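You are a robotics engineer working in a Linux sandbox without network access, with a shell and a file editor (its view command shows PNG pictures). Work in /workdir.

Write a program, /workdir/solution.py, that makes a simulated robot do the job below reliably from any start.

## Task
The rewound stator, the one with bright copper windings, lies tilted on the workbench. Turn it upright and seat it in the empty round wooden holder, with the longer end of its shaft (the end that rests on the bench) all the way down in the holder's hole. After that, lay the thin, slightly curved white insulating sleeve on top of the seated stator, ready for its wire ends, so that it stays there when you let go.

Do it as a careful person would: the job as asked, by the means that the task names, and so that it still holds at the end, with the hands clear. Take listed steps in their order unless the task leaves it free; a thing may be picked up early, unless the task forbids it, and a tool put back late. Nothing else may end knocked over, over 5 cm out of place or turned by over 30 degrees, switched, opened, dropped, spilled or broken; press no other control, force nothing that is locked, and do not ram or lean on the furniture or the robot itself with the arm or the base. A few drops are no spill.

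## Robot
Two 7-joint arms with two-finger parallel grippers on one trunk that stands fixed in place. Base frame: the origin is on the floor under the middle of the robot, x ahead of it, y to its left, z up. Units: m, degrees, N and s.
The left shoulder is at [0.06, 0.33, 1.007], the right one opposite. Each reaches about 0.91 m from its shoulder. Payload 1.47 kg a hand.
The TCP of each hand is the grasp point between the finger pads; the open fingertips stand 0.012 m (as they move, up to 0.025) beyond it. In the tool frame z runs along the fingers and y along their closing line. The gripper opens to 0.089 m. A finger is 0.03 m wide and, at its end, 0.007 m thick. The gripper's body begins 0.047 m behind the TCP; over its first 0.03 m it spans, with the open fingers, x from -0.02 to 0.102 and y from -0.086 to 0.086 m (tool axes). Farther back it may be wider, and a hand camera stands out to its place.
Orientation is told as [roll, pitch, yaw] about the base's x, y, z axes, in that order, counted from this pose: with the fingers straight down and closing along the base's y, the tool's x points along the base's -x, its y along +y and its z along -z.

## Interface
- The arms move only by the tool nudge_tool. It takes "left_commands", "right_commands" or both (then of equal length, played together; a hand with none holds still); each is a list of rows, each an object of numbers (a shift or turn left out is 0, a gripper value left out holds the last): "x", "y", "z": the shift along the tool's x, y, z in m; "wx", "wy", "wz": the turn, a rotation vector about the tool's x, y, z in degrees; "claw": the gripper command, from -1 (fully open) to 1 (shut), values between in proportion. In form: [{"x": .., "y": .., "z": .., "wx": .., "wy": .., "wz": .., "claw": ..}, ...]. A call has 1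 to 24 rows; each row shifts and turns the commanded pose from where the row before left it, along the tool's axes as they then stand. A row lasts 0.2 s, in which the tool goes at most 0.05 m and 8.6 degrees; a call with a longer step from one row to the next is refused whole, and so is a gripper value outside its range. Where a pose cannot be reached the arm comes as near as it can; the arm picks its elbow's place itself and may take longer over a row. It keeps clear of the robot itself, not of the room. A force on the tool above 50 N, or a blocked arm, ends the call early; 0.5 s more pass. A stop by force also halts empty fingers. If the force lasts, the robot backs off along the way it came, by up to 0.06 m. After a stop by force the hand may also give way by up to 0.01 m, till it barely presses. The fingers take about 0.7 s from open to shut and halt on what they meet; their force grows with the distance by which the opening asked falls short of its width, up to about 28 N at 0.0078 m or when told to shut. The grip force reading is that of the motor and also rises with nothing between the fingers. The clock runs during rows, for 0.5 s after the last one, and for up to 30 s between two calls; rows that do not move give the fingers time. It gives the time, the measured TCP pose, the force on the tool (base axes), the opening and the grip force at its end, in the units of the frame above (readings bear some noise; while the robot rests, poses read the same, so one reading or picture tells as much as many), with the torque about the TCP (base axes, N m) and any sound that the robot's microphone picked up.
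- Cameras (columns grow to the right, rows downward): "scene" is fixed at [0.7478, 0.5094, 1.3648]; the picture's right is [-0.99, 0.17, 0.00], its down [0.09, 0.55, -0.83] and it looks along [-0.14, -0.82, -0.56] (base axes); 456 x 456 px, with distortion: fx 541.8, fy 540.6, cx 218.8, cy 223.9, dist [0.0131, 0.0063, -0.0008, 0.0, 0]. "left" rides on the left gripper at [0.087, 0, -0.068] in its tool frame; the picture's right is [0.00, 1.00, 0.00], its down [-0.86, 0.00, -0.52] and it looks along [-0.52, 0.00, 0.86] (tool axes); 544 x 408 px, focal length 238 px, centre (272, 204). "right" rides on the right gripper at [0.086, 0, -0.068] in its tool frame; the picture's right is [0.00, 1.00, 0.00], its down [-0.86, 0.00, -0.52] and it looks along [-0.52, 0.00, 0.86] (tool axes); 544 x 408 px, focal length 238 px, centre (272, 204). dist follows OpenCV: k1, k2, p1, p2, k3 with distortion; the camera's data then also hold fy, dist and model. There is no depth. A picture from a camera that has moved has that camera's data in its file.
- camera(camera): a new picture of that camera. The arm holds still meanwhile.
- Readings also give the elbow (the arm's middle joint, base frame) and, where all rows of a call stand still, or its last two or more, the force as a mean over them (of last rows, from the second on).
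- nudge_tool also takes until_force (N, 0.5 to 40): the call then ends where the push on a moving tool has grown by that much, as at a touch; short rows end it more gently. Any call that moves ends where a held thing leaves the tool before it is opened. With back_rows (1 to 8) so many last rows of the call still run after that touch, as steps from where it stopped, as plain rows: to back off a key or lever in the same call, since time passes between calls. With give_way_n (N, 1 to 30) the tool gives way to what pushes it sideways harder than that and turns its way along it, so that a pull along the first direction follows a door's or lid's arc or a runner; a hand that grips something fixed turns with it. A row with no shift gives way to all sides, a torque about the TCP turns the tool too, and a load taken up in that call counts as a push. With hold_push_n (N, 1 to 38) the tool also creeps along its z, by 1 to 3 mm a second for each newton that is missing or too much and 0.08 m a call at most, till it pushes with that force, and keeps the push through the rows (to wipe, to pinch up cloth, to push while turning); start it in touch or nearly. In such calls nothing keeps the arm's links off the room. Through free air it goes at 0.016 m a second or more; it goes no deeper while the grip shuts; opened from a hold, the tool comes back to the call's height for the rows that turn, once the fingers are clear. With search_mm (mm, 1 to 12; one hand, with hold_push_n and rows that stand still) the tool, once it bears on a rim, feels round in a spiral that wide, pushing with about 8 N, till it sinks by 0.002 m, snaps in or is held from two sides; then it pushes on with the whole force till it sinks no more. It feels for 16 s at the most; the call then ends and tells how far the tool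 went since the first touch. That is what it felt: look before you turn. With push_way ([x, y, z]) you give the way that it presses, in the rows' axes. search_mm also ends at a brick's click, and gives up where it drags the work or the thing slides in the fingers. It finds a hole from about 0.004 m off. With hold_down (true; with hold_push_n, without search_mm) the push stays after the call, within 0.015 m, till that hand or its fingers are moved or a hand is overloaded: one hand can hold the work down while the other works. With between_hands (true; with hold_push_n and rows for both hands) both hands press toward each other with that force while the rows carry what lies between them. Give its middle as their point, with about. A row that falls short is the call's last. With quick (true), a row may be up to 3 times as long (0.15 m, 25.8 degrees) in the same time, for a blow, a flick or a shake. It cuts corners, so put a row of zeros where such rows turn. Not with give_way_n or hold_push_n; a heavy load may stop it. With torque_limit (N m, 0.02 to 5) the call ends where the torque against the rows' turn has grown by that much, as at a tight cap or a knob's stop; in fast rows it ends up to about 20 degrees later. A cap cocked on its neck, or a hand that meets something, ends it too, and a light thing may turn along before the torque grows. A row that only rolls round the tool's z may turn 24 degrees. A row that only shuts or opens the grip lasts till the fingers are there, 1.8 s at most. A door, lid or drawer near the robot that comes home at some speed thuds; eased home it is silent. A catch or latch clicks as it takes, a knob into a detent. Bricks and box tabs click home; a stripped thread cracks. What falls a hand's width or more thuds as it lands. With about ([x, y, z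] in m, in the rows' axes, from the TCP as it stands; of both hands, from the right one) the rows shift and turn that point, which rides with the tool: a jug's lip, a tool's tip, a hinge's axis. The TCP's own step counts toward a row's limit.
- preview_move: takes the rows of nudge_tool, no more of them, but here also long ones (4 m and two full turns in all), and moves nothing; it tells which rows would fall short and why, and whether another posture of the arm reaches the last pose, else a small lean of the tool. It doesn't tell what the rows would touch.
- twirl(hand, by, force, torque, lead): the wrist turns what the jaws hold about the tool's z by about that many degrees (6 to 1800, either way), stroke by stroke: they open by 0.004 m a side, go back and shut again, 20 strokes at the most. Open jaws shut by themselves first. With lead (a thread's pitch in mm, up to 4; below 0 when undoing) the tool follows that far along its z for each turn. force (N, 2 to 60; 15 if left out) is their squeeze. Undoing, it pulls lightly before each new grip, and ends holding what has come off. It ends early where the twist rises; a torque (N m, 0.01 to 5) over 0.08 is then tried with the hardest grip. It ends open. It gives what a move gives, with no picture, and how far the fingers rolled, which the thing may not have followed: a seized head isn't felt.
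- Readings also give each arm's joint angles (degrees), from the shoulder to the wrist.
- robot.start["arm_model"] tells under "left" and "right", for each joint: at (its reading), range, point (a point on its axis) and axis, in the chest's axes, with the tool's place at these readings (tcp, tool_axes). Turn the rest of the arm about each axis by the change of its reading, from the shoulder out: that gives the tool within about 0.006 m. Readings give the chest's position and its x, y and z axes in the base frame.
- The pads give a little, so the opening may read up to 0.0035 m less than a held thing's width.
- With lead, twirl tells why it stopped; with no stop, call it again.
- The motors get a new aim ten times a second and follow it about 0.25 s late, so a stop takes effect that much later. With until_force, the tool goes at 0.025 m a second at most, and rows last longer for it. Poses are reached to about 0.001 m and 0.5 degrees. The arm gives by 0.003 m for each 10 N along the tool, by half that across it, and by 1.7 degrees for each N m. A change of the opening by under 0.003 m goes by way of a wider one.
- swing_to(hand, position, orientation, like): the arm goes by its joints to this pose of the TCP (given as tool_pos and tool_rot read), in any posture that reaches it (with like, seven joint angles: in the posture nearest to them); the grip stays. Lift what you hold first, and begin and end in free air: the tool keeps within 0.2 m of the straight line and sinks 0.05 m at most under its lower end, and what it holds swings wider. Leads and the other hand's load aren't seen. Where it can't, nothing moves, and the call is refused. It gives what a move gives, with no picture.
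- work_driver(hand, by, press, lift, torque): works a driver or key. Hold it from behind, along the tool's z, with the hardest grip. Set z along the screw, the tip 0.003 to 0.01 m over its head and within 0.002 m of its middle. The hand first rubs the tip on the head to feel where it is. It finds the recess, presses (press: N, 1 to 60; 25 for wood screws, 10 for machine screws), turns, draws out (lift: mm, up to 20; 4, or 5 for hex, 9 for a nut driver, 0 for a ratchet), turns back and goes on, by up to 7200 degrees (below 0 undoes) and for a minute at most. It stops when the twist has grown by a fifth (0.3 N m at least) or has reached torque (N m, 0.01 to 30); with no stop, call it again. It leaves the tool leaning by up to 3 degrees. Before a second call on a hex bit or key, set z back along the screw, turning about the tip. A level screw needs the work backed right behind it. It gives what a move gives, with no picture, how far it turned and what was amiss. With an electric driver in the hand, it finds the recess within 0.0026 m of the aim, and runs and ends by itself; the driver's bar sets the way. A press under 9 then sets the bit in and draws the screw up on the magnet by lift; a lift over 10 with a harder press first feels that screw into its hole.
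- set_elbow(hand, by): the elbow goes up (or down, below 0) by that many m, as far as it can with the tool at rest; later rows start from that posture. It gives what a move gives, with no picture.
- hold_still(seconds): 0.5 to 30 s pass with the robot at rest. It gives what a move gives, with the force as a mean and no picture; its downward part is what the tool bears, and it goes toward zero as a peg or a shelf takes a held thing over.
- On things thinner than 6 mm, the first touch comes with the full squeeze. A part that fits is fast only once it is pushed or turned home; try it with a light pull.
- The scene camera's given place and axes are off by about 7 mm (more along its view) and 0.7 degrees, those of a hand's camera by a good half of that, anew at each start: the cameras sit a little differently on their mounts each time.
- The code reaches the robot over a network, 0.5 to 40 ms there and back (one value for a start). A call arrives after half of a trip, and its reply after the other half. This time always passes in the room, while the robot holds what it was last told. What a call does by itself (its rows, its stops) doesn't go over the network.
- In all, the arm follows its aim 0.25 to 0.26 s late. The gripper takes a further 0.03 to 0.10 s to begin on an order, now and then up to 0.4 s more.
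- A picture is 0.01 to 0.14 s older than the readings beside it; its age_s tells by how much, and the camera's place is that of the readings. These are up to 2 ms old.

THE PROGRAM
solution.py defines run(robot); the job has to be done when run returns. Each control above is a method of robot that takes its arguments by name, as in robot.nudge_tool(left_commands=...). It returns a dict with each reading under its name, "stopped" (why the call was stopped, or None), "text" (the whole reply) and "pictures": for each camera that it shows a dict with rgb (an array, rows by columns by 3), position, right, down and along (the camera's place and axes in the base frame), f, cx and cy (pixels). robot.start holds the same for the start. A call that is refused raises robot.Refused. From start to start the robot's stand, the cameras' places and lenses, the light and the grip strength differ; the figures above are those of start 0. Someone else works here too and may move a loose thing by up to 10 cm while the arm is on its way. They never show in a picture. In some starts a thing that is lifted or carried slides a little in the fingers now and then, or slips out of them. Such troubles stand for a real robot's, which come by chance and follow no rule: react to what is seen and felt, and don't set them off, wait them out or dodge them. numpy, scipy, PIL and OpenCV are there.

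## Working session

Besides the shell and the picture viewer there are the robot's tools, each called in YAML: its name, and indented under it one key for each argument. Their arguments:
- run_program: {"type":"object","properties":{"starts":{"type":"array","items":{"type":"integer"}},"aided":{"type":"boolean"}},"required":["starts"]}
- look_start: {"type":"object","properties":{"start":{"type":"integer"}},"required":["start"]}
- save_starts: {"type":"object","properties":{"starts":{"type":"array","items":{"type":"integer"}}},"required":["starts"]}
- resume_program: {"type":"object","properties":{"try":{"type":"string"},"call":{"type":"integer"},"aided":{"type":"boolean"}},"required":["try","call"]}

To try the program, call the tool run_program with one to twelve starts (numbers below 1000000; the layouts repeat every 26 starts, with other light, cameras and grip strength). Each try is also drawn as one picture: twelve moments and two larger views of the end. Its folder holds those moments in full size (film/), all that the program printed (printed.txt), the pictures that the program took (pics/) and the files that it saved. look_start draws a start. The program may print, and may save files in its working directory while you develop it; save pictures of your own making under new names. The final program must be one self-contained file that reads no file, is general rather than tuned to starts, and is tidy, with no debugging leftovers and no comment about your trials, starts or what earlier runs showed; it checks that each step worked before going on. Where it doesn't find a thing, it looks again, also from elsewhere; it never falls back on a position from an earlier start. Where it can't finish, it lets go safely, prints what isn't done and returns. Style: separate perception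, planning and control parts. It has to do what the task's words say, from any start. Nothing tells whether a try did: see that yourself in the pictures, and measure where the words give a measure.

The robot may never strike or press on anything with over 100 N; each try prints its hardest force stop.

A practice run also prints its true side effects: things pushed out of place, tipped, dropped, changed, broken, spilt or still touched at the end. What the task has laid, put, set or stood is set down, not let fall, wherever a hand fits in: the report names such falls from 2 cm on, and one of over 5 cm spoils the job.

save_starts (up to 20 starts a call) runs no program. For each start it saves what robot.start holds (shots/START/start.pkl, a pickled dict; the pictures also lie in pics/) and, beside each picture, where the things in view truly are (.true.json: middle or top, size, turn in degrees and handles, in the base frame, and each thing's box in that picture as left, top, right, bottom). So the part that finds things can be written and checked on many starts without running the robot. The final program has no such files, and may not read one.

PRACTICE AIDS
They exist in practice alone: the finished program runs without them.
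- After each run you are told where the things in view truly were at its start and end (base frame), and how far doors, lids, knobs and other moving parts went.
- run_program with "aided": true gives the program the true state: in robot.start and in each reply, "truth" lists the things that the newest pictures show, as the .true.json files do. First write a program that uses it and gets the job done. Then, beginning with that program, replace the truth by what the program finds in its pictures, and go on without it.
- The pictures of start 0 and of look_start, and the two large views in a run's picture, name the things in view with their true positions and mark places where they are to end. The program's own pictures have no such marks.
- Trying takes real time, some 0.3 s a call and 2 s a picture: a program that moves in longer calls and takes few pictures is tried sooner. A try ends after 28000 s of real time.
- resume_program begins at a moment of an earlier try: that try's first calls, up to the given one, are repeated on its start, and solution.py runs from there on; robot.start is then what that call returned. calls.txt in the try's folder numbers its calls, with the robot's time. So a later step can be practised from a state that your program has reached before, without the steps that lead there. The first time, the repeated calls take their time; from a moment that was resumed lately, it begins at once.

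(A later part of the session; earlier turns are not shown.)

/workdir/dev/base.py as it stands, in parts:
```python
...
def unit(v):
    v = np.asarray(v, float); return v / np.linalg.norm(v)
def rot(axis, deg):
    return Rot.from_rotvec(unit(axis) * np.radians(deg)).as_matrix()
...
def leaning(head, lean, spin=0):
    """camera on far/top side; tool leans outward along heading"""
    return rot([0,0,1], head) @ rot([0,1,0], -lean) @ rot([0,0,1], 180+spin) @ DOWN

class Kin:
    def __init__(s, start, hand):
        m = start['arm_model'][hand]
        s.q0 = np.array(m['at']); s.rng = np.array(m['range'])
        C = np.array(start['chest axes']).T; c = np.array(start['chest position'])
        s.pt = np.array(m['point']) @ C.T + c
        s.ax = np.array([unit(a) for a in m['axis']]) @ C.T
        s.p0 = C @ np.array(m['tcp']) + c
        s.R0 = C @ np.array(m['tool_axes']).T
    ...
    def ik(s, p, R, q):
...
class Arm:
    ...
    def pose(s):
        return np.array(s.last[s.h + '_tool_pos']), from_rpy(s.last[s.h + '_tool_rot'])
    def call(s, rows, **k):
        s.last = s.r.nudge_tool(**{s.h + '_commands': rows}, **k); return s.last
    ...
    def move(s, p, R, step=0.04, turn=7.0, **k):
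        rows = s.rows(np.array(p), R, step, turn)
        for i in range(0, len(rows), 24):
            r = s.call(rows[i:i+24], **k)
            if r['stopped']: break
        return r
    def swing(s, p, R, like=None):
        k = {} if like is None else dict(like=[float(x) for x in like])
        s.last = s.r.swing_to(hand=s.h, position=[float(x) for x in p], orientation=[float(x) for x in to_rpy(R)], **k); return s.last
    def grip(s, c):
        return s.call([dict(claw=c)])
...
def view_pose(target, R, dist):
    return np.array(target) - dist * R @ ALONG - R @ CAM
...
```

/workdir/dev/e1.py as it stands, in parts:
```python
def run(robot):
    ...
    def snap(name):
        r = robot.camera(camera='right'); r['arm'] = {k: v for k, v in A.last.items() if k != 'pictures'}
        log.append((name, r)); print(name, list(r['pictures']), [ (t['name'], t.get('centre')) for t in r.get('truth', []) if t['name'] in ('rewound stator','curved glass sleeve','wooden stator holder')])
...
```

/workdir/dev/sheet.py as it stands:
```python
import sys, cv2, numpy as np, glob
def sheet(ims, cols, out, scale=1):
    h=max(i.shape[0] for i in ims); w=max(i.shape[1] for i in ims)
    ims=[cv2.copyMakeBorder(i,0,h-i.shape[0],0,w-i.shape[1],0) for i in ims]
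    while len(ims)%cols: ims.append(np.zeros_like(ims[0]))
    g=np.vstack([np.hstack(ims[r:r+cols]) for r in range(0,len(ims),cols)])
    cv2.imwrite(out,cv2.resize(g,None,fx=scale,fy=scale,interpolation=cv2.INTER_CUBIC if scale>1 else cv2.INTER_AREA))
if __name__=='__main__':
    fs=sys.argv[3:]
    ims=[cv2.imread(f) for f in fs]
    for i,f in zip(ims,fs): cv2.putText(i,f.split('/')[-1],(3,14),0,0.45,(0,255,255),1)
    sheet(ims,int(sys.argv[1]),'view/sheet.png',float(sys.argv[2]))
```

View /workdir/view/sheet.png

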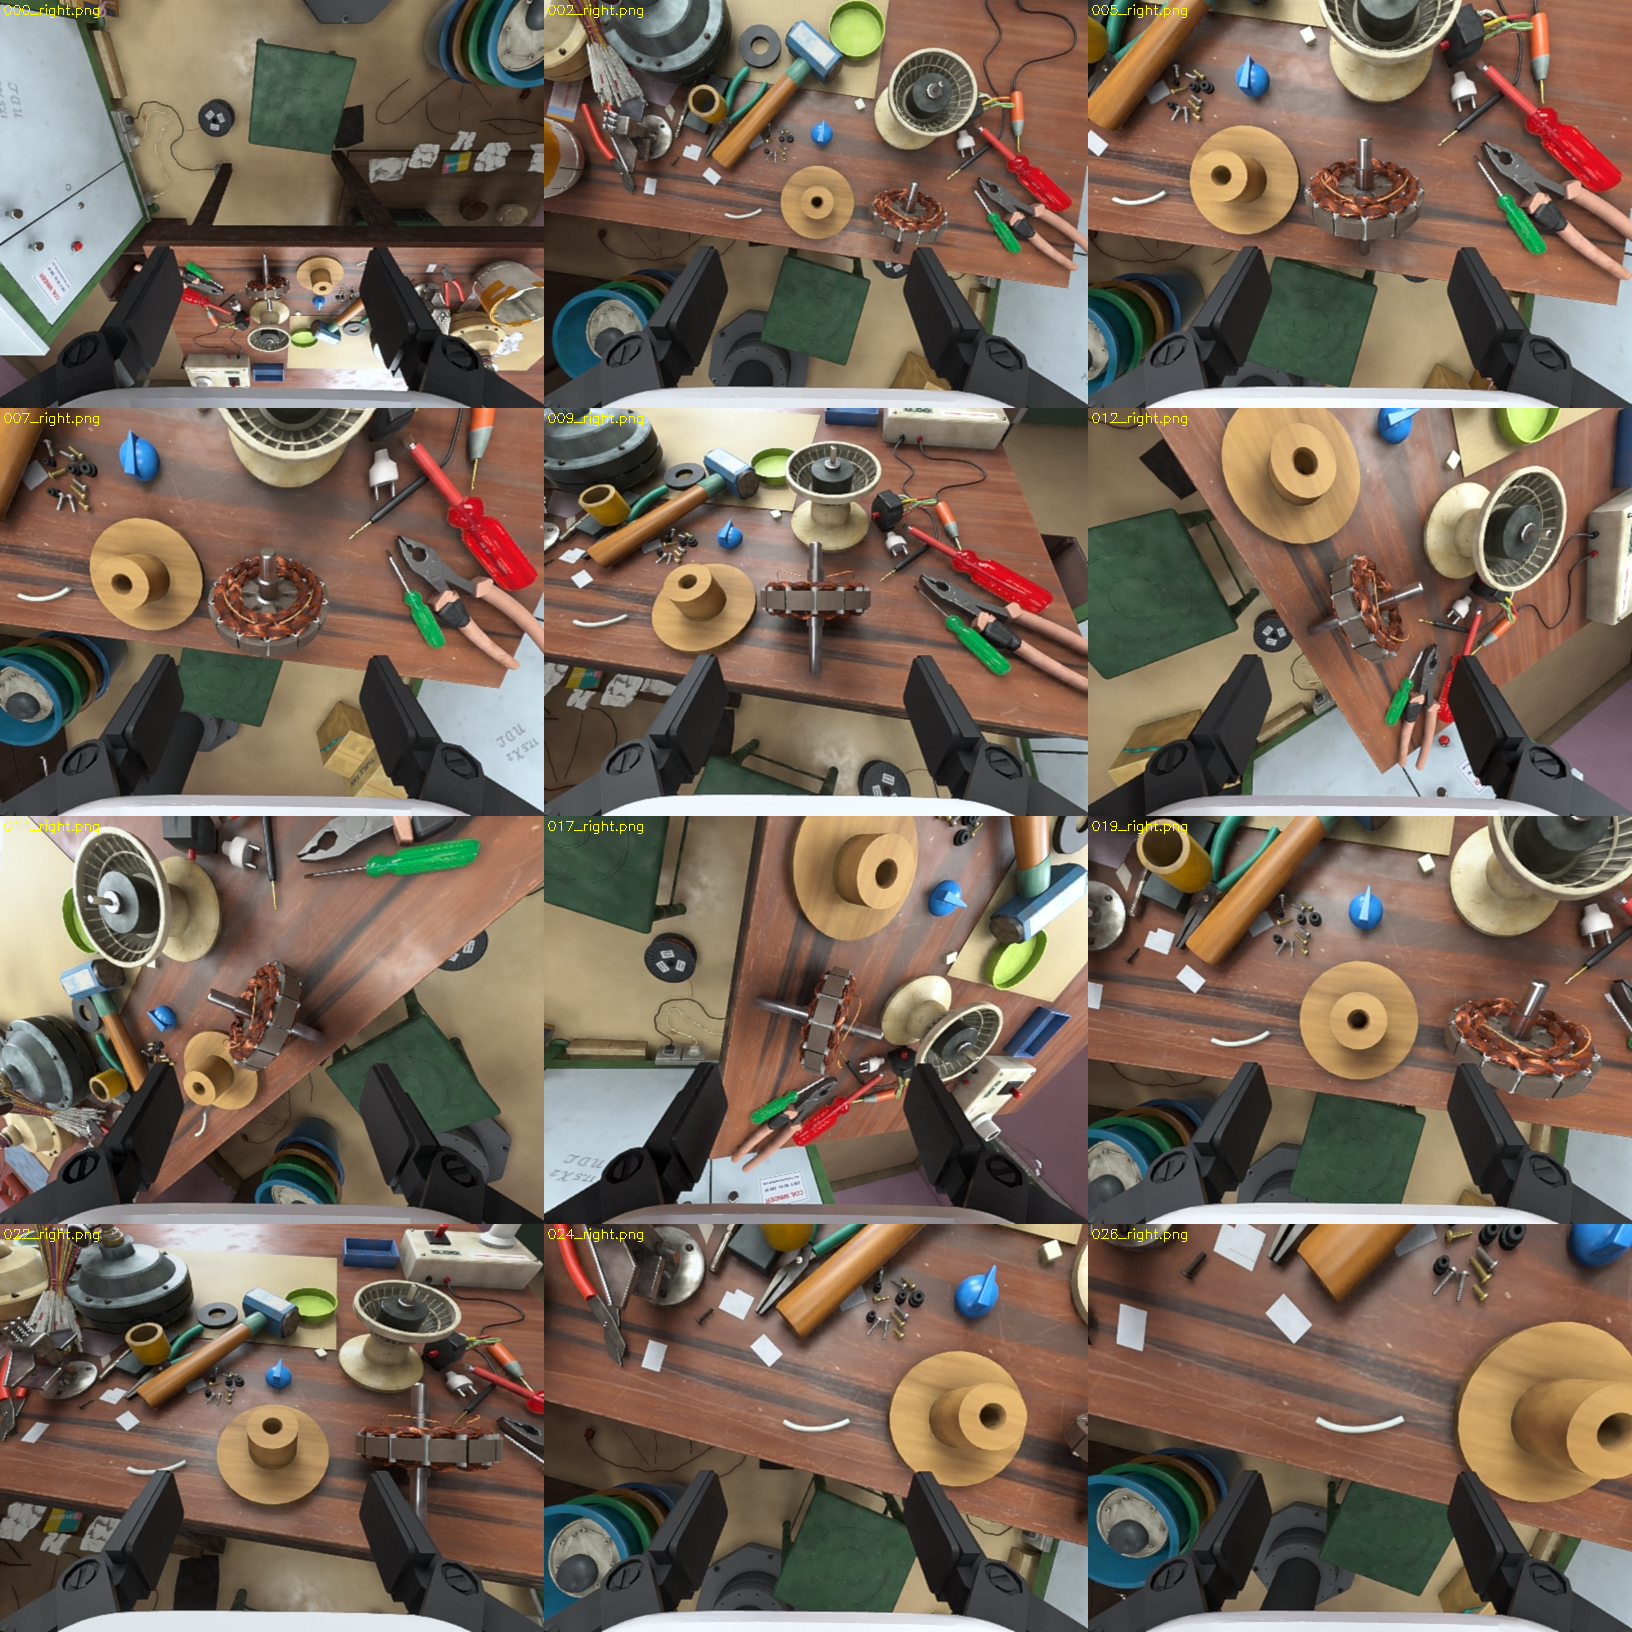

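```bash
cd /workdir; cat > dev/z2.py <<'E'
import sys; sys.path.insert(0,'dev')
from base import *
from sheet import sheet
log=dict(pickle.load(open('runs/004_start0/log.pkl','rb')))
c=np.array([0.768,-0.284,0.799]); a=rot([0,0,1],8)@rot([0,1,0],56)@[0,0,1]
def proj(p,P):
    d=P-p['position']; z=d@p['along']
    return np.stack([p['cx']+p['f']*(d@p['right'])/z,p['cy']+p['f']*(d@p['down'])/z],-1)
ims=[]
for n in ['st_near','st_s3','st_top','st_far']:
    p=log[n]['pictures']['right']
    v=unit(c-p['position']); u=unit(np.cross(a,v)); 
    g=np.arange(-0.07,0.07,0.0002)
    w=a if n in('st_near','st_s3') else unit(np.cross(v,u))
    P=c+g[None,:,None]*u+g[::-1,None,None]*w
    uv=proj(p,P).astype(np.float32)-0.5
    im=cv2.remap(p['rgb'],uv[...,0],uv[...,1],cv2.INTER_CUBIC)[...,::-1].copy()
    for k in range(0,700,50):
        cv2.line(im,(0,k),(12,k),(255,255,0),1); cv2.putText(im,str(70-k//5),(14,k+4),0,0.4,(255,255,0))
        cv2.line(im,(k,0),(k,12),(255,255,0),1); cv2.putText(im,str(k//5-70),(k-8,24),0,0.4,(255,255,0))
    ims.append(im); print(n, v@a, {k:v for k,v in p.items() if k!='rgb'})
sheet(ims,2,'view/sheet.png')
E
python3 dev/z2.py
```

```text
st_near -0.09135086894670649 {'position': array([ 0.6628, -0.2993,  0.9927]), 'right': array([ 0.142 , -0.9899, -0.0015]), 'down': array([-0.8663, -0.1235, -0.484 ]), 'along': array([ 0.4789,  0.0701, -0.8751]), 'f': 238.4, 'cx': 272.0, 'cy': 204.0, 'age_s': 0.109}
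st_s3 -0.12115637295927763 {'position': array([ 0.6694, -0.1849,  0.9714]), 'right': array([0.8919, 0.3017, 0.337 ]), 'down': array([ 0.0851, -0.8436,  0.5302]), 'along': array([ 0.4443, -0.4442, -0.778 ]), 'f': 238.4, 'cx': 272.0, 'cy': 204.0, 'age_s': 0.105}
st_top -0.5699407380473611 {'position': array([ 0.7702, -0.2798,  1.0093]), 'right': array([ 0.137 , -0.9906,  0.0017]), 'down': array([-0.9906, -0.137 ,  0.0049]), 'along': array([-0.0046, -0.0023, -1.    ]), 'f': 238.4, 'cx': 272.0, 'cy': 204.0, 'age_s': 0.117}
st_far -0.7586180307938978 {'position': array([ 0.8236, -0.2787,  1.0023]), 'right': array([ 0.1363, -0.9907, -0.0022]), 'down': array([-0.9533, -0.1318,  0.2716]), 'along': array([-0.2693, -0.0349, -0.9624]), 'f': 238.4, 'cx': 272.0, 'cy': 204.0, 'age_s': 0.124}
```

View /workdir/view/sheet.png

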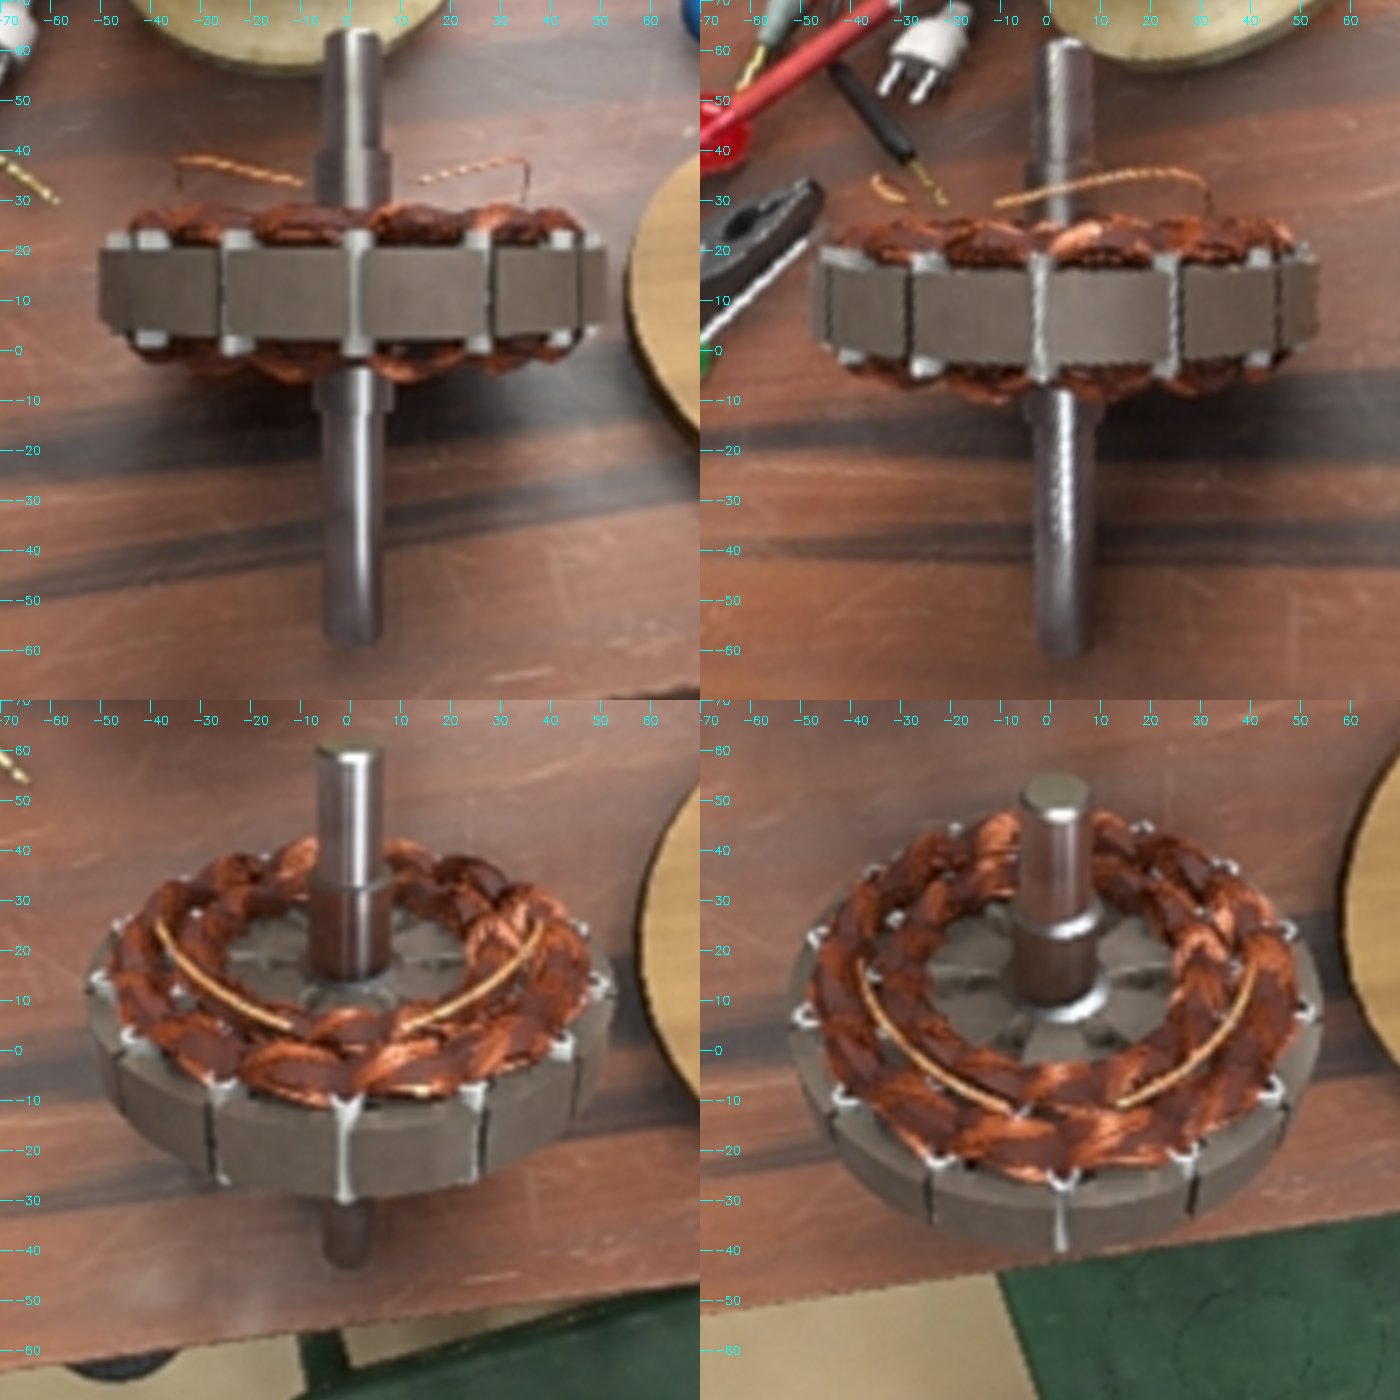

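```bash
cd /workdir; cat > dev/e2.py <<'E'
def run(robot):
    A = Arm(robot, 'right'); K = Kin(robot.start, 'right')
    T = {}
    log = []
    def upd(r):
        for t in r.get('truth', []): T[t['name']] = t
    upd(robot.start)
    def st():
        t = T['rewound stator']
        return np.array(t['centre']), rot([0,0,1], t['yaw'] - 90) @ rot([0,1,0], t['tilt']) @ [0,0,1]
    def show(n, r):
        upd(r); t = T['rewound stator']; p, R = A.pose()
        print(n, r['time_s'], r['stopped'], 'p', r['right_tool_pos'], r['right_tool_rot'], 'F', r['right_contact_force'], r['right_torque'], 'w', r['right_grip_width'], r['right_grip_force'], '| st', t['centre'], t['yaw'], t['tilt'], 'inhand', (1000 * R.T @ (st()[0] - p)).round(1))
    def snap(name, cam='right'):
        r = robot.camera(camera=cam); r['arm'] = {k: v for k, v in A.last.items() if k != 'pictures'}; upd(r); log.append((name, r))
    c, a = st(); h = np.array(T['right stator holder hole']['top'])
    R = leaning(8, 31); p = view_pose(c, R, 0.21)
    q, e = K.ik(p, R, [10, 40, 0, 120, 0, 60, 10])
    show('swing', A.swing(p, R, q)); snap('top')
    c, a = st(); head = np.degrees(np.arctan2(a[1], a[0]))
    lean = 25
    R = leaning(head, lean); g = c + 0.053 * a + R[:, 2] * -0.006
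    show('pre', A.move(g - 0.05 * R[:, 2], R)); snap('pre')
    show('at', A.move(g, R, step=0.01)); show('at', A.move(g, R)); snap('at')
    show('grip', A.grip(1)); snap('grip')
    show('hold', A.call([{}] * 4))
    p, R = A.pose()
    show('lift', A.move(p + [0, 0, 0.015], R, step=0.004)); show('hold', A.call([{}] * 8)); snap('lift'); snap('lift_s', 'scene')
    c, a = st(); p, R = A.pose(); tip = c - 0.061 * a
    w = np.cross(a, [0, 0, 1]); ang = np.degrees(np.arcsin(np.linalg.norm(w)))
    for k in range(1, 5):
        Q = rot(w, ang * k / 4)
        show('turn', A.move(tip + [0.01*k,0,0] + Q @ (p - tip), Q @ R, step=0.01, turn=4)); snap('turn%d' % k)
    show('hold', A.call([{}] * 8))
    p, R = A.pose()
    show('up', A.move(p + [0, 0, 0.045], R, step=0.01)); snap('up')
    c, a = st(); p, R = A.pose(); tip = c - 0.061 * a
    h = np.array(T['right stator holder hole']['top'])
    show('over', A.move(p + h + [0, 0, 0.052] - tip, R, step=0.015)); snap('over'); snap('over_s', 'scene')
    c, a = st(); p, R = A.pose(); tip = c - 0.061 * a
    show('over', A.move(p + h + [0, 0, 0.048] - tip, R, step=0.015))
    p, R = A.pose()
    show('down', A.move(p - [0, 0, 0.055], R, step=0.004, until_force=6)); snap('down')
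    show('hold', A.call([{}] * 4))
    show('open', A.grip(0)); snap('open')
    p, R = A.pose()
    show('back', A.move(p - 0.05 * R[:, 2] + [0,0,0.03], R, step=0.015)); snap('back')
    R = leaning(8, 31); show('look', A.move(view_pose(h + [0,0,0.085], R, 0.2), R)); snap('look')
    print(T['rewound stator'], T['curved glass sleeve'])
    pickle.dump(log, open('log.pkl', 'wb'))
E
cat dev/base.py dev/e2.py > solution.py
```

```text
(no output)
```

run_program:
  starts: [0]
  aided: true

```text
start 0: the program ran to its end; ended at 35 s after 38 calls; force stops 0; side effects: none; picture: runs/005_start0/film.png
truly, at the start (base frame, m): rewound stator middle [0.768, -0.284, 0.799], turned 98.0 degrees; right stator holder hole top [0.775, -0.16, 0.766], turned -90.0 degrees; curved glass sleeve middle [0.739, -0.051, 0.762]; slot paper middle [0.762, 0.101, 0.76], turned -2.0 degrees; paper press lever middle [0.806, 0.1, 0.813], turned to -0.0 degrees (shut 0.0, open 31.0); slot paper middle [0.791, 0.008, 0.76], turned -122.0 degrees; taped mixer shell middle [0.78, 0.251, 0.805], turned -90.0 degrees; slot paper middle [0.822, 0.044, 0.76], turned -102.0 degrees; slot paper press middle [0.841, 0.107, 0.793], turned -90.0 degrees; slot paper middle [0.826, 0.039, 0.761], turned -102.0 degrees; red wire stripper middle [0.809, 0.17, 0.765], turned -142.0 degrees; wooden stator holder middle [0.775, -0.16, 0.785], turned -90.0 degrees; red wire stripper handle middle [0.83, 0.159, 0.764], turned to 0.0 degrees (shut 10.0, open -14.0)
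truly, at the end (base frame, m): rewound stator middle [0.773, -0.158, 0.827], turned 104.0 degrees; right stator holder hole top [0.773, -0.158, 0.766], turned -94.0 degrees; curved glass sleeve middle [0.739, -0.051, 0.762]; right stator wire end middle [0.743, -0.126, 0.862]; wooden stator holder middle [0.773, -0.158, 0.785], turned -94.0 degrees; steel screw middle [0.834, -0.086, 0.762], turned -172.0 degrees; brass screw middle [0.845, -0.093, 0.762], turned 55.0 degrees; steel screw middle [0.834, -0.076, 0.762], turned 154.0 degrees; steel screw middle [0.852, -0.095, 0.762], turned 60.0 degrees; blue mixer knob middle [0.879, -0.152, 0.77], turned -2.0 degrees; small rubber foot middle [0.841, -0.071, 0.764], turned -90.0 degrees; large rubber foot middle [0.865, -0.105, 0.764], turned -90.0 degrees; medium rubber foot middle [0.863, -0.092, 0.764], turned -90.0 degrees; brass screw middle [0.859, -0.076, 0.762], turned -61.0 degrees; brass screw middle [0.878, -0.094, 0.762], turned 57.0 degrees; steel screw middle [0.874, -0.087, 0.762], turned 72.0 degrees
truly, parts that move: paper press lever turns from 0 (shut) to 31 (open) degrees: -0 at the start, -0 to -0 on the way, -0 at the end; red wire stripper handle turns from 10 (shut) to -14 (open) degrees: 0 at the start, 0 to 0 on the way, 0 at the end; fan stand spindle turns from 0 (shut) to 360 (open) degrees: -0 at the start, -0 to -0 on the way, -0 at the end; combination pliers handle turns from -1 (shut) to 28 (open) degrees: -0 at the start, -0 to -0 on the way, -0 at the end; speed switch stem turns from 0 (shut) to 135 (open) degrees: 0 at the start, 0 to 0 on the way, 0 at the end
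8 inhand [-52.1   0.   14.7]
turn 18.5 None p [0.7705, -0.2887, 0.8923] [-0.7, 66.5, -172.1] F [-0.5, -0.1, -7.8] [0.01, -0.07, 0.01] w 0.0114 27.6 | st [0.763, -0.29, 0.838] 99.0 14 inhand [-52.8   0.4  14.7]
turn 19.9 None p [0.7554, -0.2935, 0.892] [-2.5, 80.0, -174.0] F [0.3, -0.5, -7.7] [-0.01, 0.03, -0.01] w 0.0114 27.6 | st [0.761, -0.293, 0.838] 99.0 1 inhand [-52.2   0.7  14.9]
hold 22.1 None p [0.7554, -0.2931, 0.8919] [-2.6, 79.9, -174.0] F [0.8, -0.4, -8.1] [-0.03, 0.08, -0.01] w 0.0114 28.4 | st [0.761, -0.292, 0.838] 99.0 1 inhand [-52.1   0.2  15.1]
up 23.6 None p [0.7553, -0.2945, 0.9381] [-2.7, 79.9, -174.2] F [-0.6, 1.3, -7.9] [-0.04, 0.03, -0.01] w 0.0114 28.2 | st [0.76, -0.293, 0.878] 100.0 1 inhand [-58.3  -0.3  15.3]
over 26.0 None p [0.7709, -0.1588, 0.9397] [-4.6, 79.9, -175.9] F [-0.2, 0.3, -6.9] [-0.02, 0.04, 0.04] w 0.0114 28.3 | st [0.776, -0.157, 0.88] 100.0 1 inhand [-57.9  -0.2  15.7]
over 27.0 None p [0.7717, -0.1615, 0.9355] [-4.6, 79.9, -175.9] F [-0.1, 0.3, -7.1] [-0.04, 0.02, -0.04] w 0.0114 27.8 | st [0.777, -0.16, 0.876] 100.0 1 inhand [-57.6   0.1  15.8]
down 28.3 stopped in row 4 (right hand): the force on the tool changed by as much as was asked; the commanded pose now lies on the row's line, as far along as the tool got p [0.7721, -0.1614, 0.9308] [-6.0, 80.0, -177.1] F [-0.4, 0.4, -2.8] [-0.01, -0.02, -0.03] w 0.0114 28.4 | st [0.777, -0.16, 0.871] 100.0 1 inhand [-58.    0.5  15.3]
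hold 29.7 None p [0.7721, -0.1622, 0.9305] [-7.3, 80.0, -178.4] F [0.2, 0.8, -3.9] [0.14, -0.02, -0.03] w 0.0114 28.2 | st [0.777, -0.16, 0.871] 100.0 1 inhand [-57.7  -0.1  15.4]
open 31.0 None p [0.772, -0.1625, 0.9307] [-4.3, 79.9, -175.5] F [-0.1, -1.3, 0.6] [0.0, 0.02, -0.04] w 0.0442 0.3 | st [0.774, -0.169, 0.869] 104.0 10 inhand [-60.5   7.5  11.7]
back 32.6 None p [0.7231, -0.1699, 0.9693] [-4.6, 79.9, -175.8] F [0.0, -0.6, 0.1] [0.0, -0.01, 0.03] w 0.0439 0.0 | st [0.773, -0.158, 0.827] 104.0 0 inhand [-131.2   -2.2   75.2]
look 35.4 None p [0.7368, -0.1655, 0.9478] [0.1, 31.2, -172.1] F [0.6, 0.2, -0.1] [-0.02, 0.0, 0.0] w 0.0439 0.0 | st [0.773, -0.158, 0.827] 104.0 0 inhand [-31.   -2.7 122.4]
{'name': 'rewound stator', 'centre': [0.773, -0.158, 0.827], 'size': [0.1, 0.1, 0.122], 'yaw': 104.0, 'tilt': 0, 'foot_top_z': [0.766, 0.888]} {'name': 'curved glass sleeve', 'centre': [0.739, -0.051, 0.762], 'corners': [[0.751, -0.076, 0.763], [0.736, -0.023, 0.762], [0.736, -0.023, 0.762], [0.751, -0.076, 0.763]], 'top_z': 0.763}
```

```bash
cd /workdir; head -14 runs/005_start0/printed.txt; python3 dev/sheet.py 4 0.9 $(ls runs/005_start0/pics/*.png | tail -n +4)
```

```text
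swing 3.3 None p [0.7305, -0.2887, 0.9066] [0.2, 30.8, -172.0] F [0.3, -0.6, 0.3] [-0.01, 0.02, 0.01] w 0.0886 0.0 | st [0.768, -0.284, 0.799] 98.0 56 inhand [-22.6   0.2 111.8]
pre 4.5 None p [0.7874, -0.2809, 0.8783] [-0.1, 25.1, -172.1] F [0.6, 0.4, -0.8] [0.0, 0.0, 0.01] w 0.0886 0.0 | st [0.768, -0.284, 0.799] 98.0 56 inhand [-51.4   0.5  63.5]
at 6.0 None p [0.8094, -0.2781, 0.8354] [-0.1, 25.2, -172.1] F [0.5, -0.2, -0.2] [0.02, 0.02, -0.03] w 0.0886 0.0 | st [0.768, -0.284, 0.799] 98.0 56 inhand [-53.3   0.2  15.1]
at 6.8 None p [0.8093, -0.2781, 0.8345] [-0.1, 25.2, -172.1] F [0.4, 0.3, 0.4] [0.0, -0.04, 0.0] w 0.0886 0.1 | st [0.768, -0.284, 0.799] 98.0 56 inhand [-52.9   0.2  14.4]
grip 8.2 None p [0.8093, -0.2784, 0.8346] [-0.3, 24.9, -171.7] F [0.3, -0.6, -0.1] [0.04, -0.05, 0.01] w 0.0114 28.4 | st [0.768, -0.284, 0.799] 99.0 56 inhand [-52.8  -0.3  14.7]
hold 9.6 None p [0.8093, -0.2784, 0.8346] [-0.2, 24.9, -171.7] F [-0.2, -0.3, 0.8] [-0.02, -0.01, -0.02] w 0.0114 27.9 | st [0.768, -0.284, 0.799] 99.0 56 inhand [-52.8  -0.4  14.7]
lift 11.2 None p [0.8095, -0.2786, 0.8485] [0.1, 24.9, -171.6] F [-0.8, -0.1, -7.3] [0.0, -0.25, 0.01] w 0.0114 28.0 | st [0.769, -0.285, 0.813] 99.0 55 inhand [-52.1   0.4  14.9]
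hold 13.3 None p [0.8096, -0.2788, 0.8485] [0.1, 25.0, -171.6] F [-0.2, 0.6, -7.1] [0.04, -0.25, 0.03] w 0.0114 28.4 | st [0.769, -0.285, 0.813] 99.0 55 inhand [-52.2   0.2  14.8]
turn 14.9 None p [0.8003, -0.283, 0.8682] [-0.1, 38.6, -171.8] F [0.3, 0.0, -8.1] [0.05, -0.18, -0.01] w 0.0114 28.0 | st [0.769, -0.287, 0.824] 99.0 42 inhand [-52.2  -0.5  14.9]
turn 16.3 None p [0.7871, -0.2852, 0.8822] [-0.2, 52.2, -172.0] F [-0.7, -0.4, -7.9] [0.02, -0.12, -0.02] w 0.0114 27.7 | st [0.767, -0.288, 0.832] 99.0 28 inhand [-52.1   0.   14.7]
turn 18.5 None p [0.7705, -0.2887, 0.8923] [-0.7, 66.5, -172.1] F [-0.5, -0.1, -7.8] [0.01, -0.07, 0.01] w 0.0114 27.6 | st [0.763, -0.29, 0.838] 99.0 14 inhand [-52.8   0.4  14.7]
turn 19.9 None p [0.7554, -0.2935, 0.892] [-2.5, 80.0, -174.0] F [0.3, -0.5, -7.7] [-0.01, 0.03, -0.01] w 0.0114 27.6 | st [0.761, -0.293, 0.838] 99.0 1 inhand [-52.2   0.7  14.9]
hold 22.1 None p [0.7554, -0.2931, 0.8919] [-2.6, 79.9, -174.0] F [0.8, -0.4, -8.1] [-0.03, 0.08, -0.01] w 0.0114 28.4 | st [0.761, -0.292, 0.838] 99.0 1 inhand [-52.1   0.2  15.1]
up 23.6 None p [0.7553, -0.2945, 0.9381] [-2.7, 79.9, -174.2] F [-0.6, 1.3, -7.9] [-0.04, 0.03, -0.01] w 0.0114 28.2 | st [0.76, -0.293, 0.878] 100.0 1 inhand [-58.3  -0.3  15.3]
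```

View /workdir/view/sheet.png

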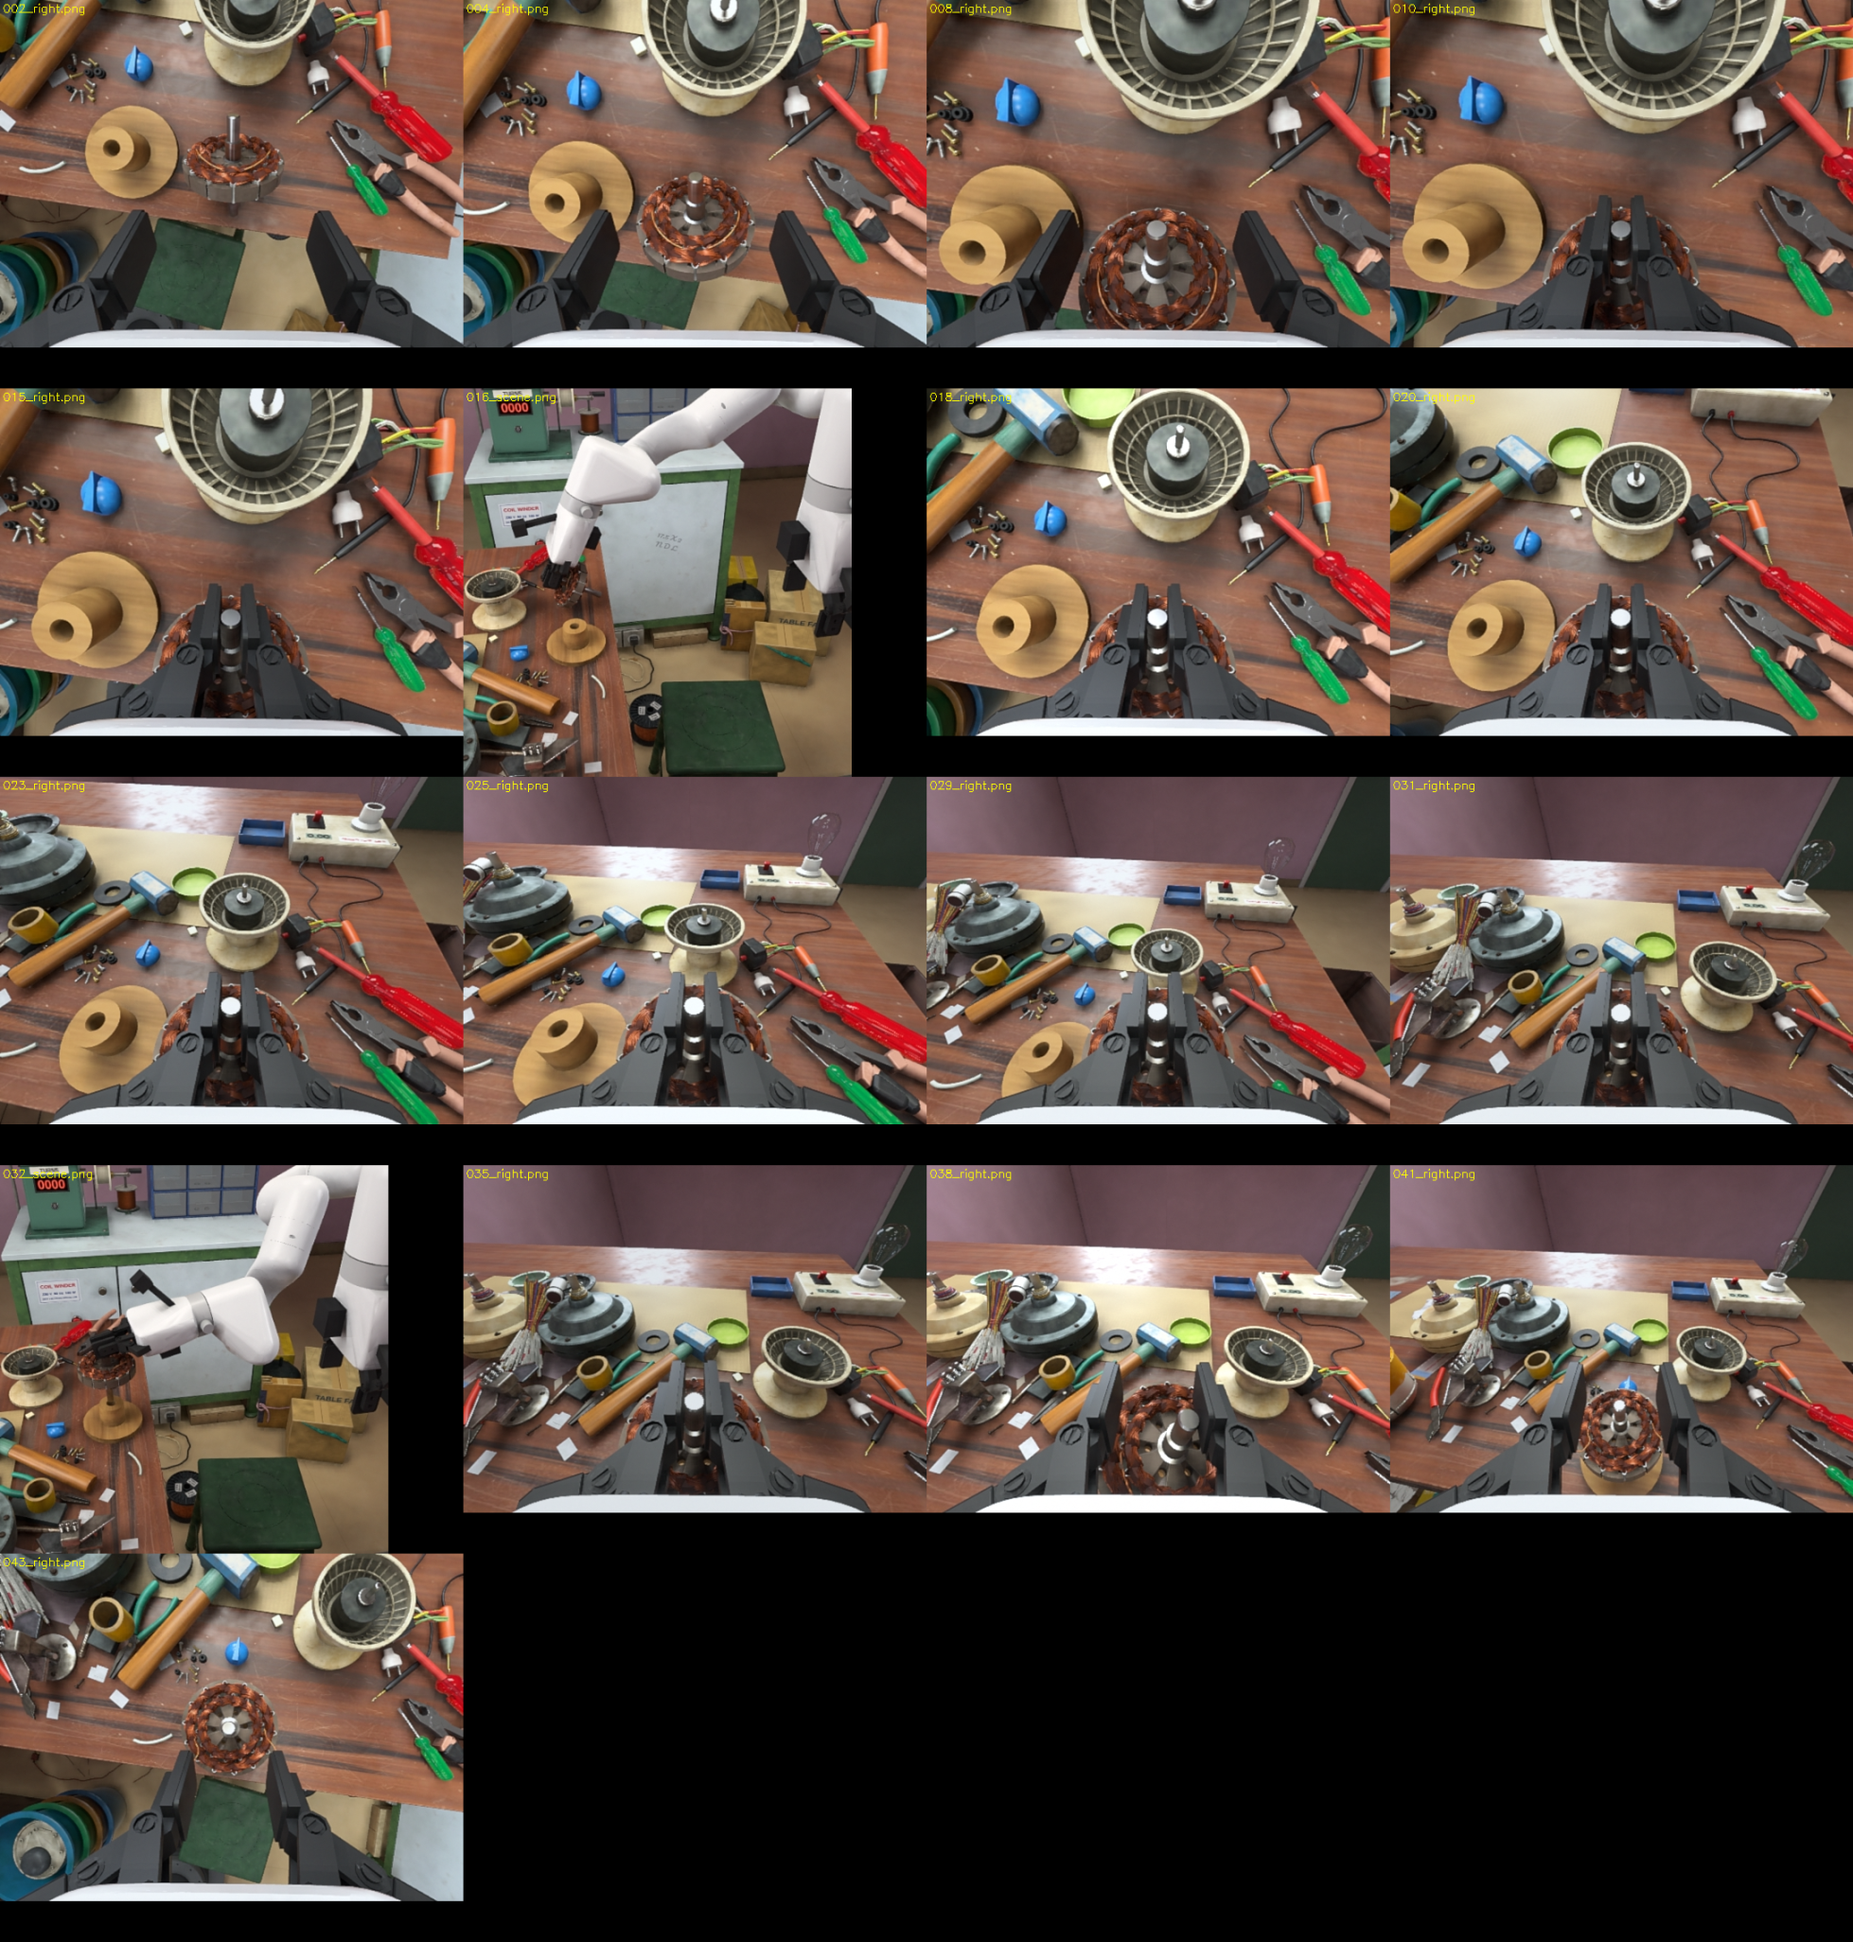

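```bash
cd /workdir; ls runs/005_start0/film; python3 -c "
import cv2
i=cv2.imread('runs/005_start0/film.png'); print(i.shape)
import pickle
l=pickle.load(open('runs/005_start0/log.pkl','rb'))
for t in l[-1][1]['truth']: 
    if 'stator' in t['name'] or 'sleeve' in t['name'] or 'fan' in t['name']: print(t)
for t in l[0][1]['truth']: 
    if 'stator' in t['name'] or 'sleeve' in t['name'] or 'fan' in t['name']: print(t)
"
```

```text
00_0s.png
01_6s.png
02_6s.png
03_11s.png
04_13s.png
05_18s.png
06_18s.png
07_24s.png
08_26s.png
09_33s.png
10_33s.png
11_35s.png
(1000, 1280, 3)
{'name': 'rewound stator', 'centre': [0.773, -0.158, 0.827], 'size': [0.1, 0.1, 0.122], 'yaw': 104.0, 'tilt': 0, 'foot_top_z': [0.766, 0.888]}
{'name': 'right stator holder hole', 'top': [0.773, -0.158, 0.766], 'size': [0.015, 0.015], 'yaw': -94.0}
{'name': 'curved glass sleeve', 'centre': [0.739, -0.051, 0.762], 'corners': [[0.751, -0.076, 0.763], [0.736, -0.023, 0.762], [0.736, -0.023, 0.762], [0.751, -0.076, 0.763]], 'top_z': 0.763}
{'name': 'right stator wire end', 'centre': [0.743, -0.126, 0.862], 'corners': [[0.76, -0.126, 0.854], [0.731, -0.113, 0.872], [0.735, -0.126, 0.864], [0.749, -0.131, 0.859]], 'top_z': 0.872}
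{'name': 'wooden stator holder', 'centre': [0.773, -0.158, 0.785], 'size': [0.11, 0.11, 0.05], 'yaw': -94.0, 'tilt': 0, 'foot_top_z': [0.76, 0.81]}
{'name': 'rewound stator', 'centre': [0.768, -0.284, 0.799], 'size': [0.1, 0.1, 0.122], 'yaw': 98.0, 'tilt': 56, 'foot_top_z': [0.723, 0.875]}
{'name': 'right stator holder hole', 'top': [0.775, -0.16, 0.766], 'size': [0.015, 0.015], 'yaw': -90.0}
{'name': 'curved glass sleeve', 'centre': [0.739, -0.051, 0.762], 'corners': [[0.751, -0.076, 0.763], [0.736, -0.023, 0.762], [0.736, -0.023, 0.762], [0.751, -0.076, 0.763]], 'top_z': 0.763}
{'name': 'left stator wire end', 'centre': [0.785, -0.307, 0.836], 'corners': [[0.794, -0.314, 0.823], [0.772, -0.292, 0.846], [0.772, -0.292, 0.846], [0.794, -0.314, 0.82]], 'top_z': 0.846}
{'name': 'right stator wire end', 'centre': [0.778, -0.257, 0.836], 'corners': [[0.785, -0.247, 0.823], [0.784, -0.247, 0.82], [0.769, -0.275, 0.846], [0.769, -0.275, 0.846]], 'top_z': 0.846}
{'name': 'wooden stator holder', 'centre': [0.775, -0.16, 0.785], 'size': [0.11, 0.11, 0.05], 'yaw': -90.0, 'tilt': 0, 'foot_top_z': [0.76, 0.81]}
{'name': 'fan stand spindle', 'centre': [0.927, -0.279, 0.844], 'moves': 'turns', 'axis': [0.0, 0.0, 1.0], 'pivot': [0.927, -0.279, 0.838], 'now': -0.0, 'shut_open': [0.0, 360.0]}
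{'name': 'small fan stand', 'centre': [0.927, -0.279, 0.8], 'size': [0.106, 0.106, 0.08], 'yaw': -90.0, 'tilt': 0, 'foot_top_z': [0.76, 0.84]}
```

View /workdir/runs/005_start0/film.png

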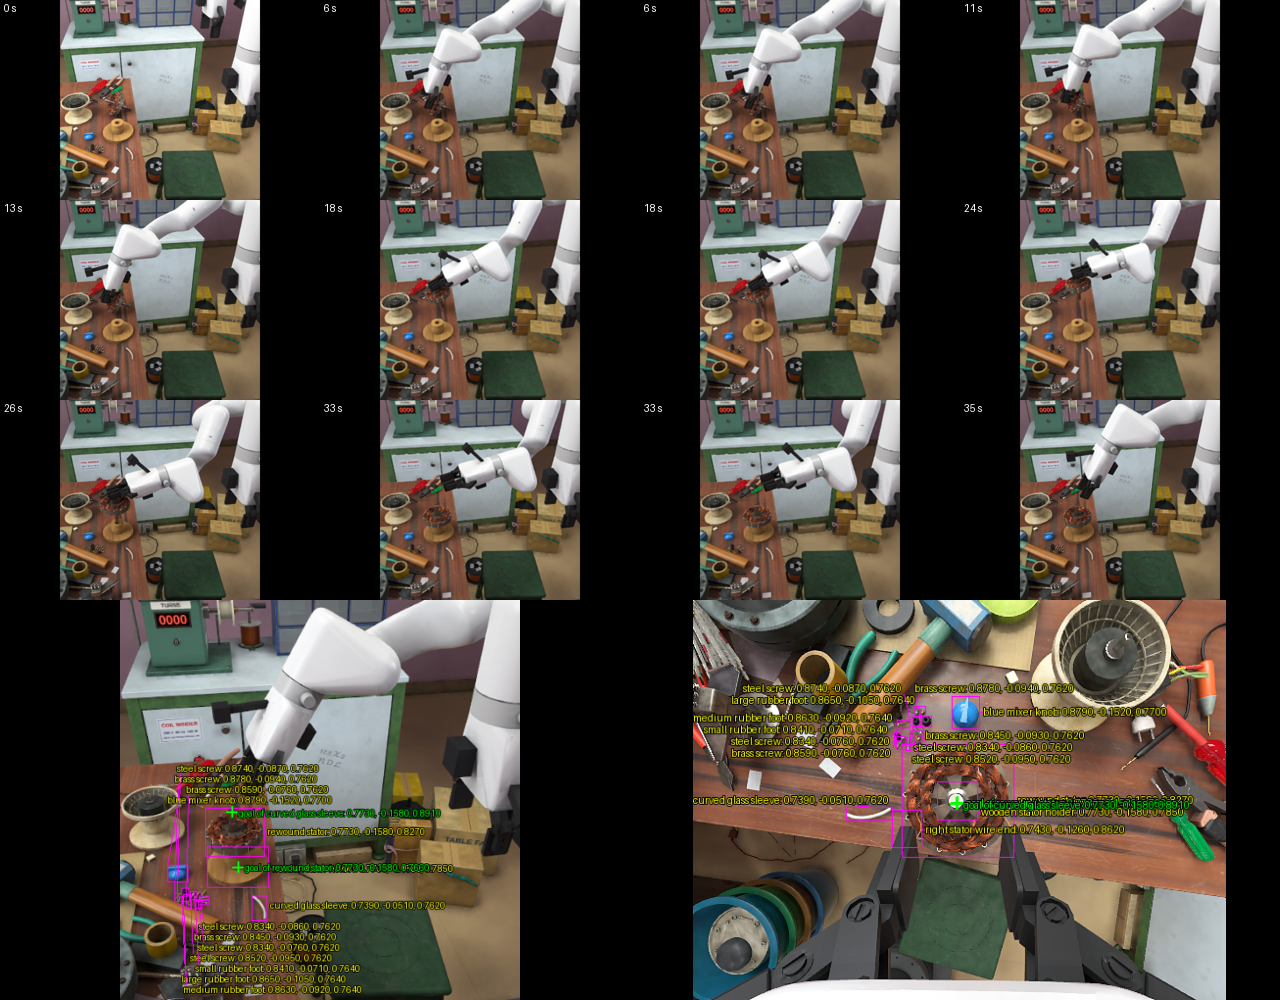

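```bash
cd /workdir; cat > dev/e3.py <<'E'
def run(robot):
    A = Arm(robot, 'right')
    st0 = pickle.load(open('/workdir/shots/0/start.pkl','rb')); K = Kin(st0, 'right')
    A.last = robot.hold_still(seconds=0.5)
    T = {}
    log = []
    def upd(r):
        for t in r.get('truth', []): T[t['name']] = t
    upd(robot.start)
    def show(n, r):
        upd(r); t = T['curved glass sleeve']; p, R = A.pose()
        print(n, r['time_s'], (r['stopped'] or '')[:30], 'p', r['right_tool_pos'], r['right_tool_rot'], 'F', r['right_contact_force'], r['right_torque'], 'w', r['right_grip_width'], r['right_grip_force'], '| sl', t['centre'], t['corners'], t['top_z'])
    def snap(name, cam='right'):
        r = robot.camera(camera=cam); r['arm'] = {k: v for k, v in A.last.items() if k != 'pictures'}; upd(r); log.append((name, r))
    c = np.array(T['curved glass sleeve']['centre']); s = np.array(T['rewound stator']['centre'])
    R = leaning(16, 7)
    A.grip(0.5)
    show('over', A.move(c + [0,0,0.16] - [0.02,0,0], leaning(16, 12)))
    show('pre', A.move(c - 0.05 * R[:, 2], R)); snap('pre')
    show('pre', A.move(c - 0.032 * R[:, 2], R)); snap('pre2')
    show('down', A.move(c - 0.015 * R[:, 2], R, step=0.002, until_force=3)); snap('down')
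    show('hold', A.call([{}] * 3))
    show('grip', A.grip(1)); snap('grip')
    p, R = A.pose()
    show('lift', A.move(p + [0,0,0.02], R, step=0.005)); snap('lift')
    show('lift', A.move(p + [0,0,0.13], R, step=0.02)); snap('lift2')
    R = leaning(12, 10, -90)
    g = s + [0, 0.032, 0.028]
    show('over', A.move(g + [0,0,0.045] - 0.022 * R[:, 2], R, step=0.02)); snap('over'); snap('s','scene')
    show('over', A.move(g + [0,0,0.01] - 0.022 * R[:, 2], R, step=0.01)); snap('over')
    show('down', A.move(g - [0,0,0.012] - 0.022 * R[:, 2], R, step=0.002, until_force=2)); snap('down'); snap('s','scene')
    show('open', A.grip(0.75)); snap('open')
    p, R = A.pose()
    show('up', A.move(p + [0,0,0.06], R, step=0.01)); snap('up')
    R = leaning(8, 31); show('look', A.move(view_pose(s + [0,0,0.025], R, 0.2), R)); A.grip(-1); snap('look')
    show('hold', A.call([{}] * 3))
    pickle.dump(log, open('log.pkl', 'wb'))
E
cat dev/base.py dev/e3.py > solution.py
```

```text
(no output)
```

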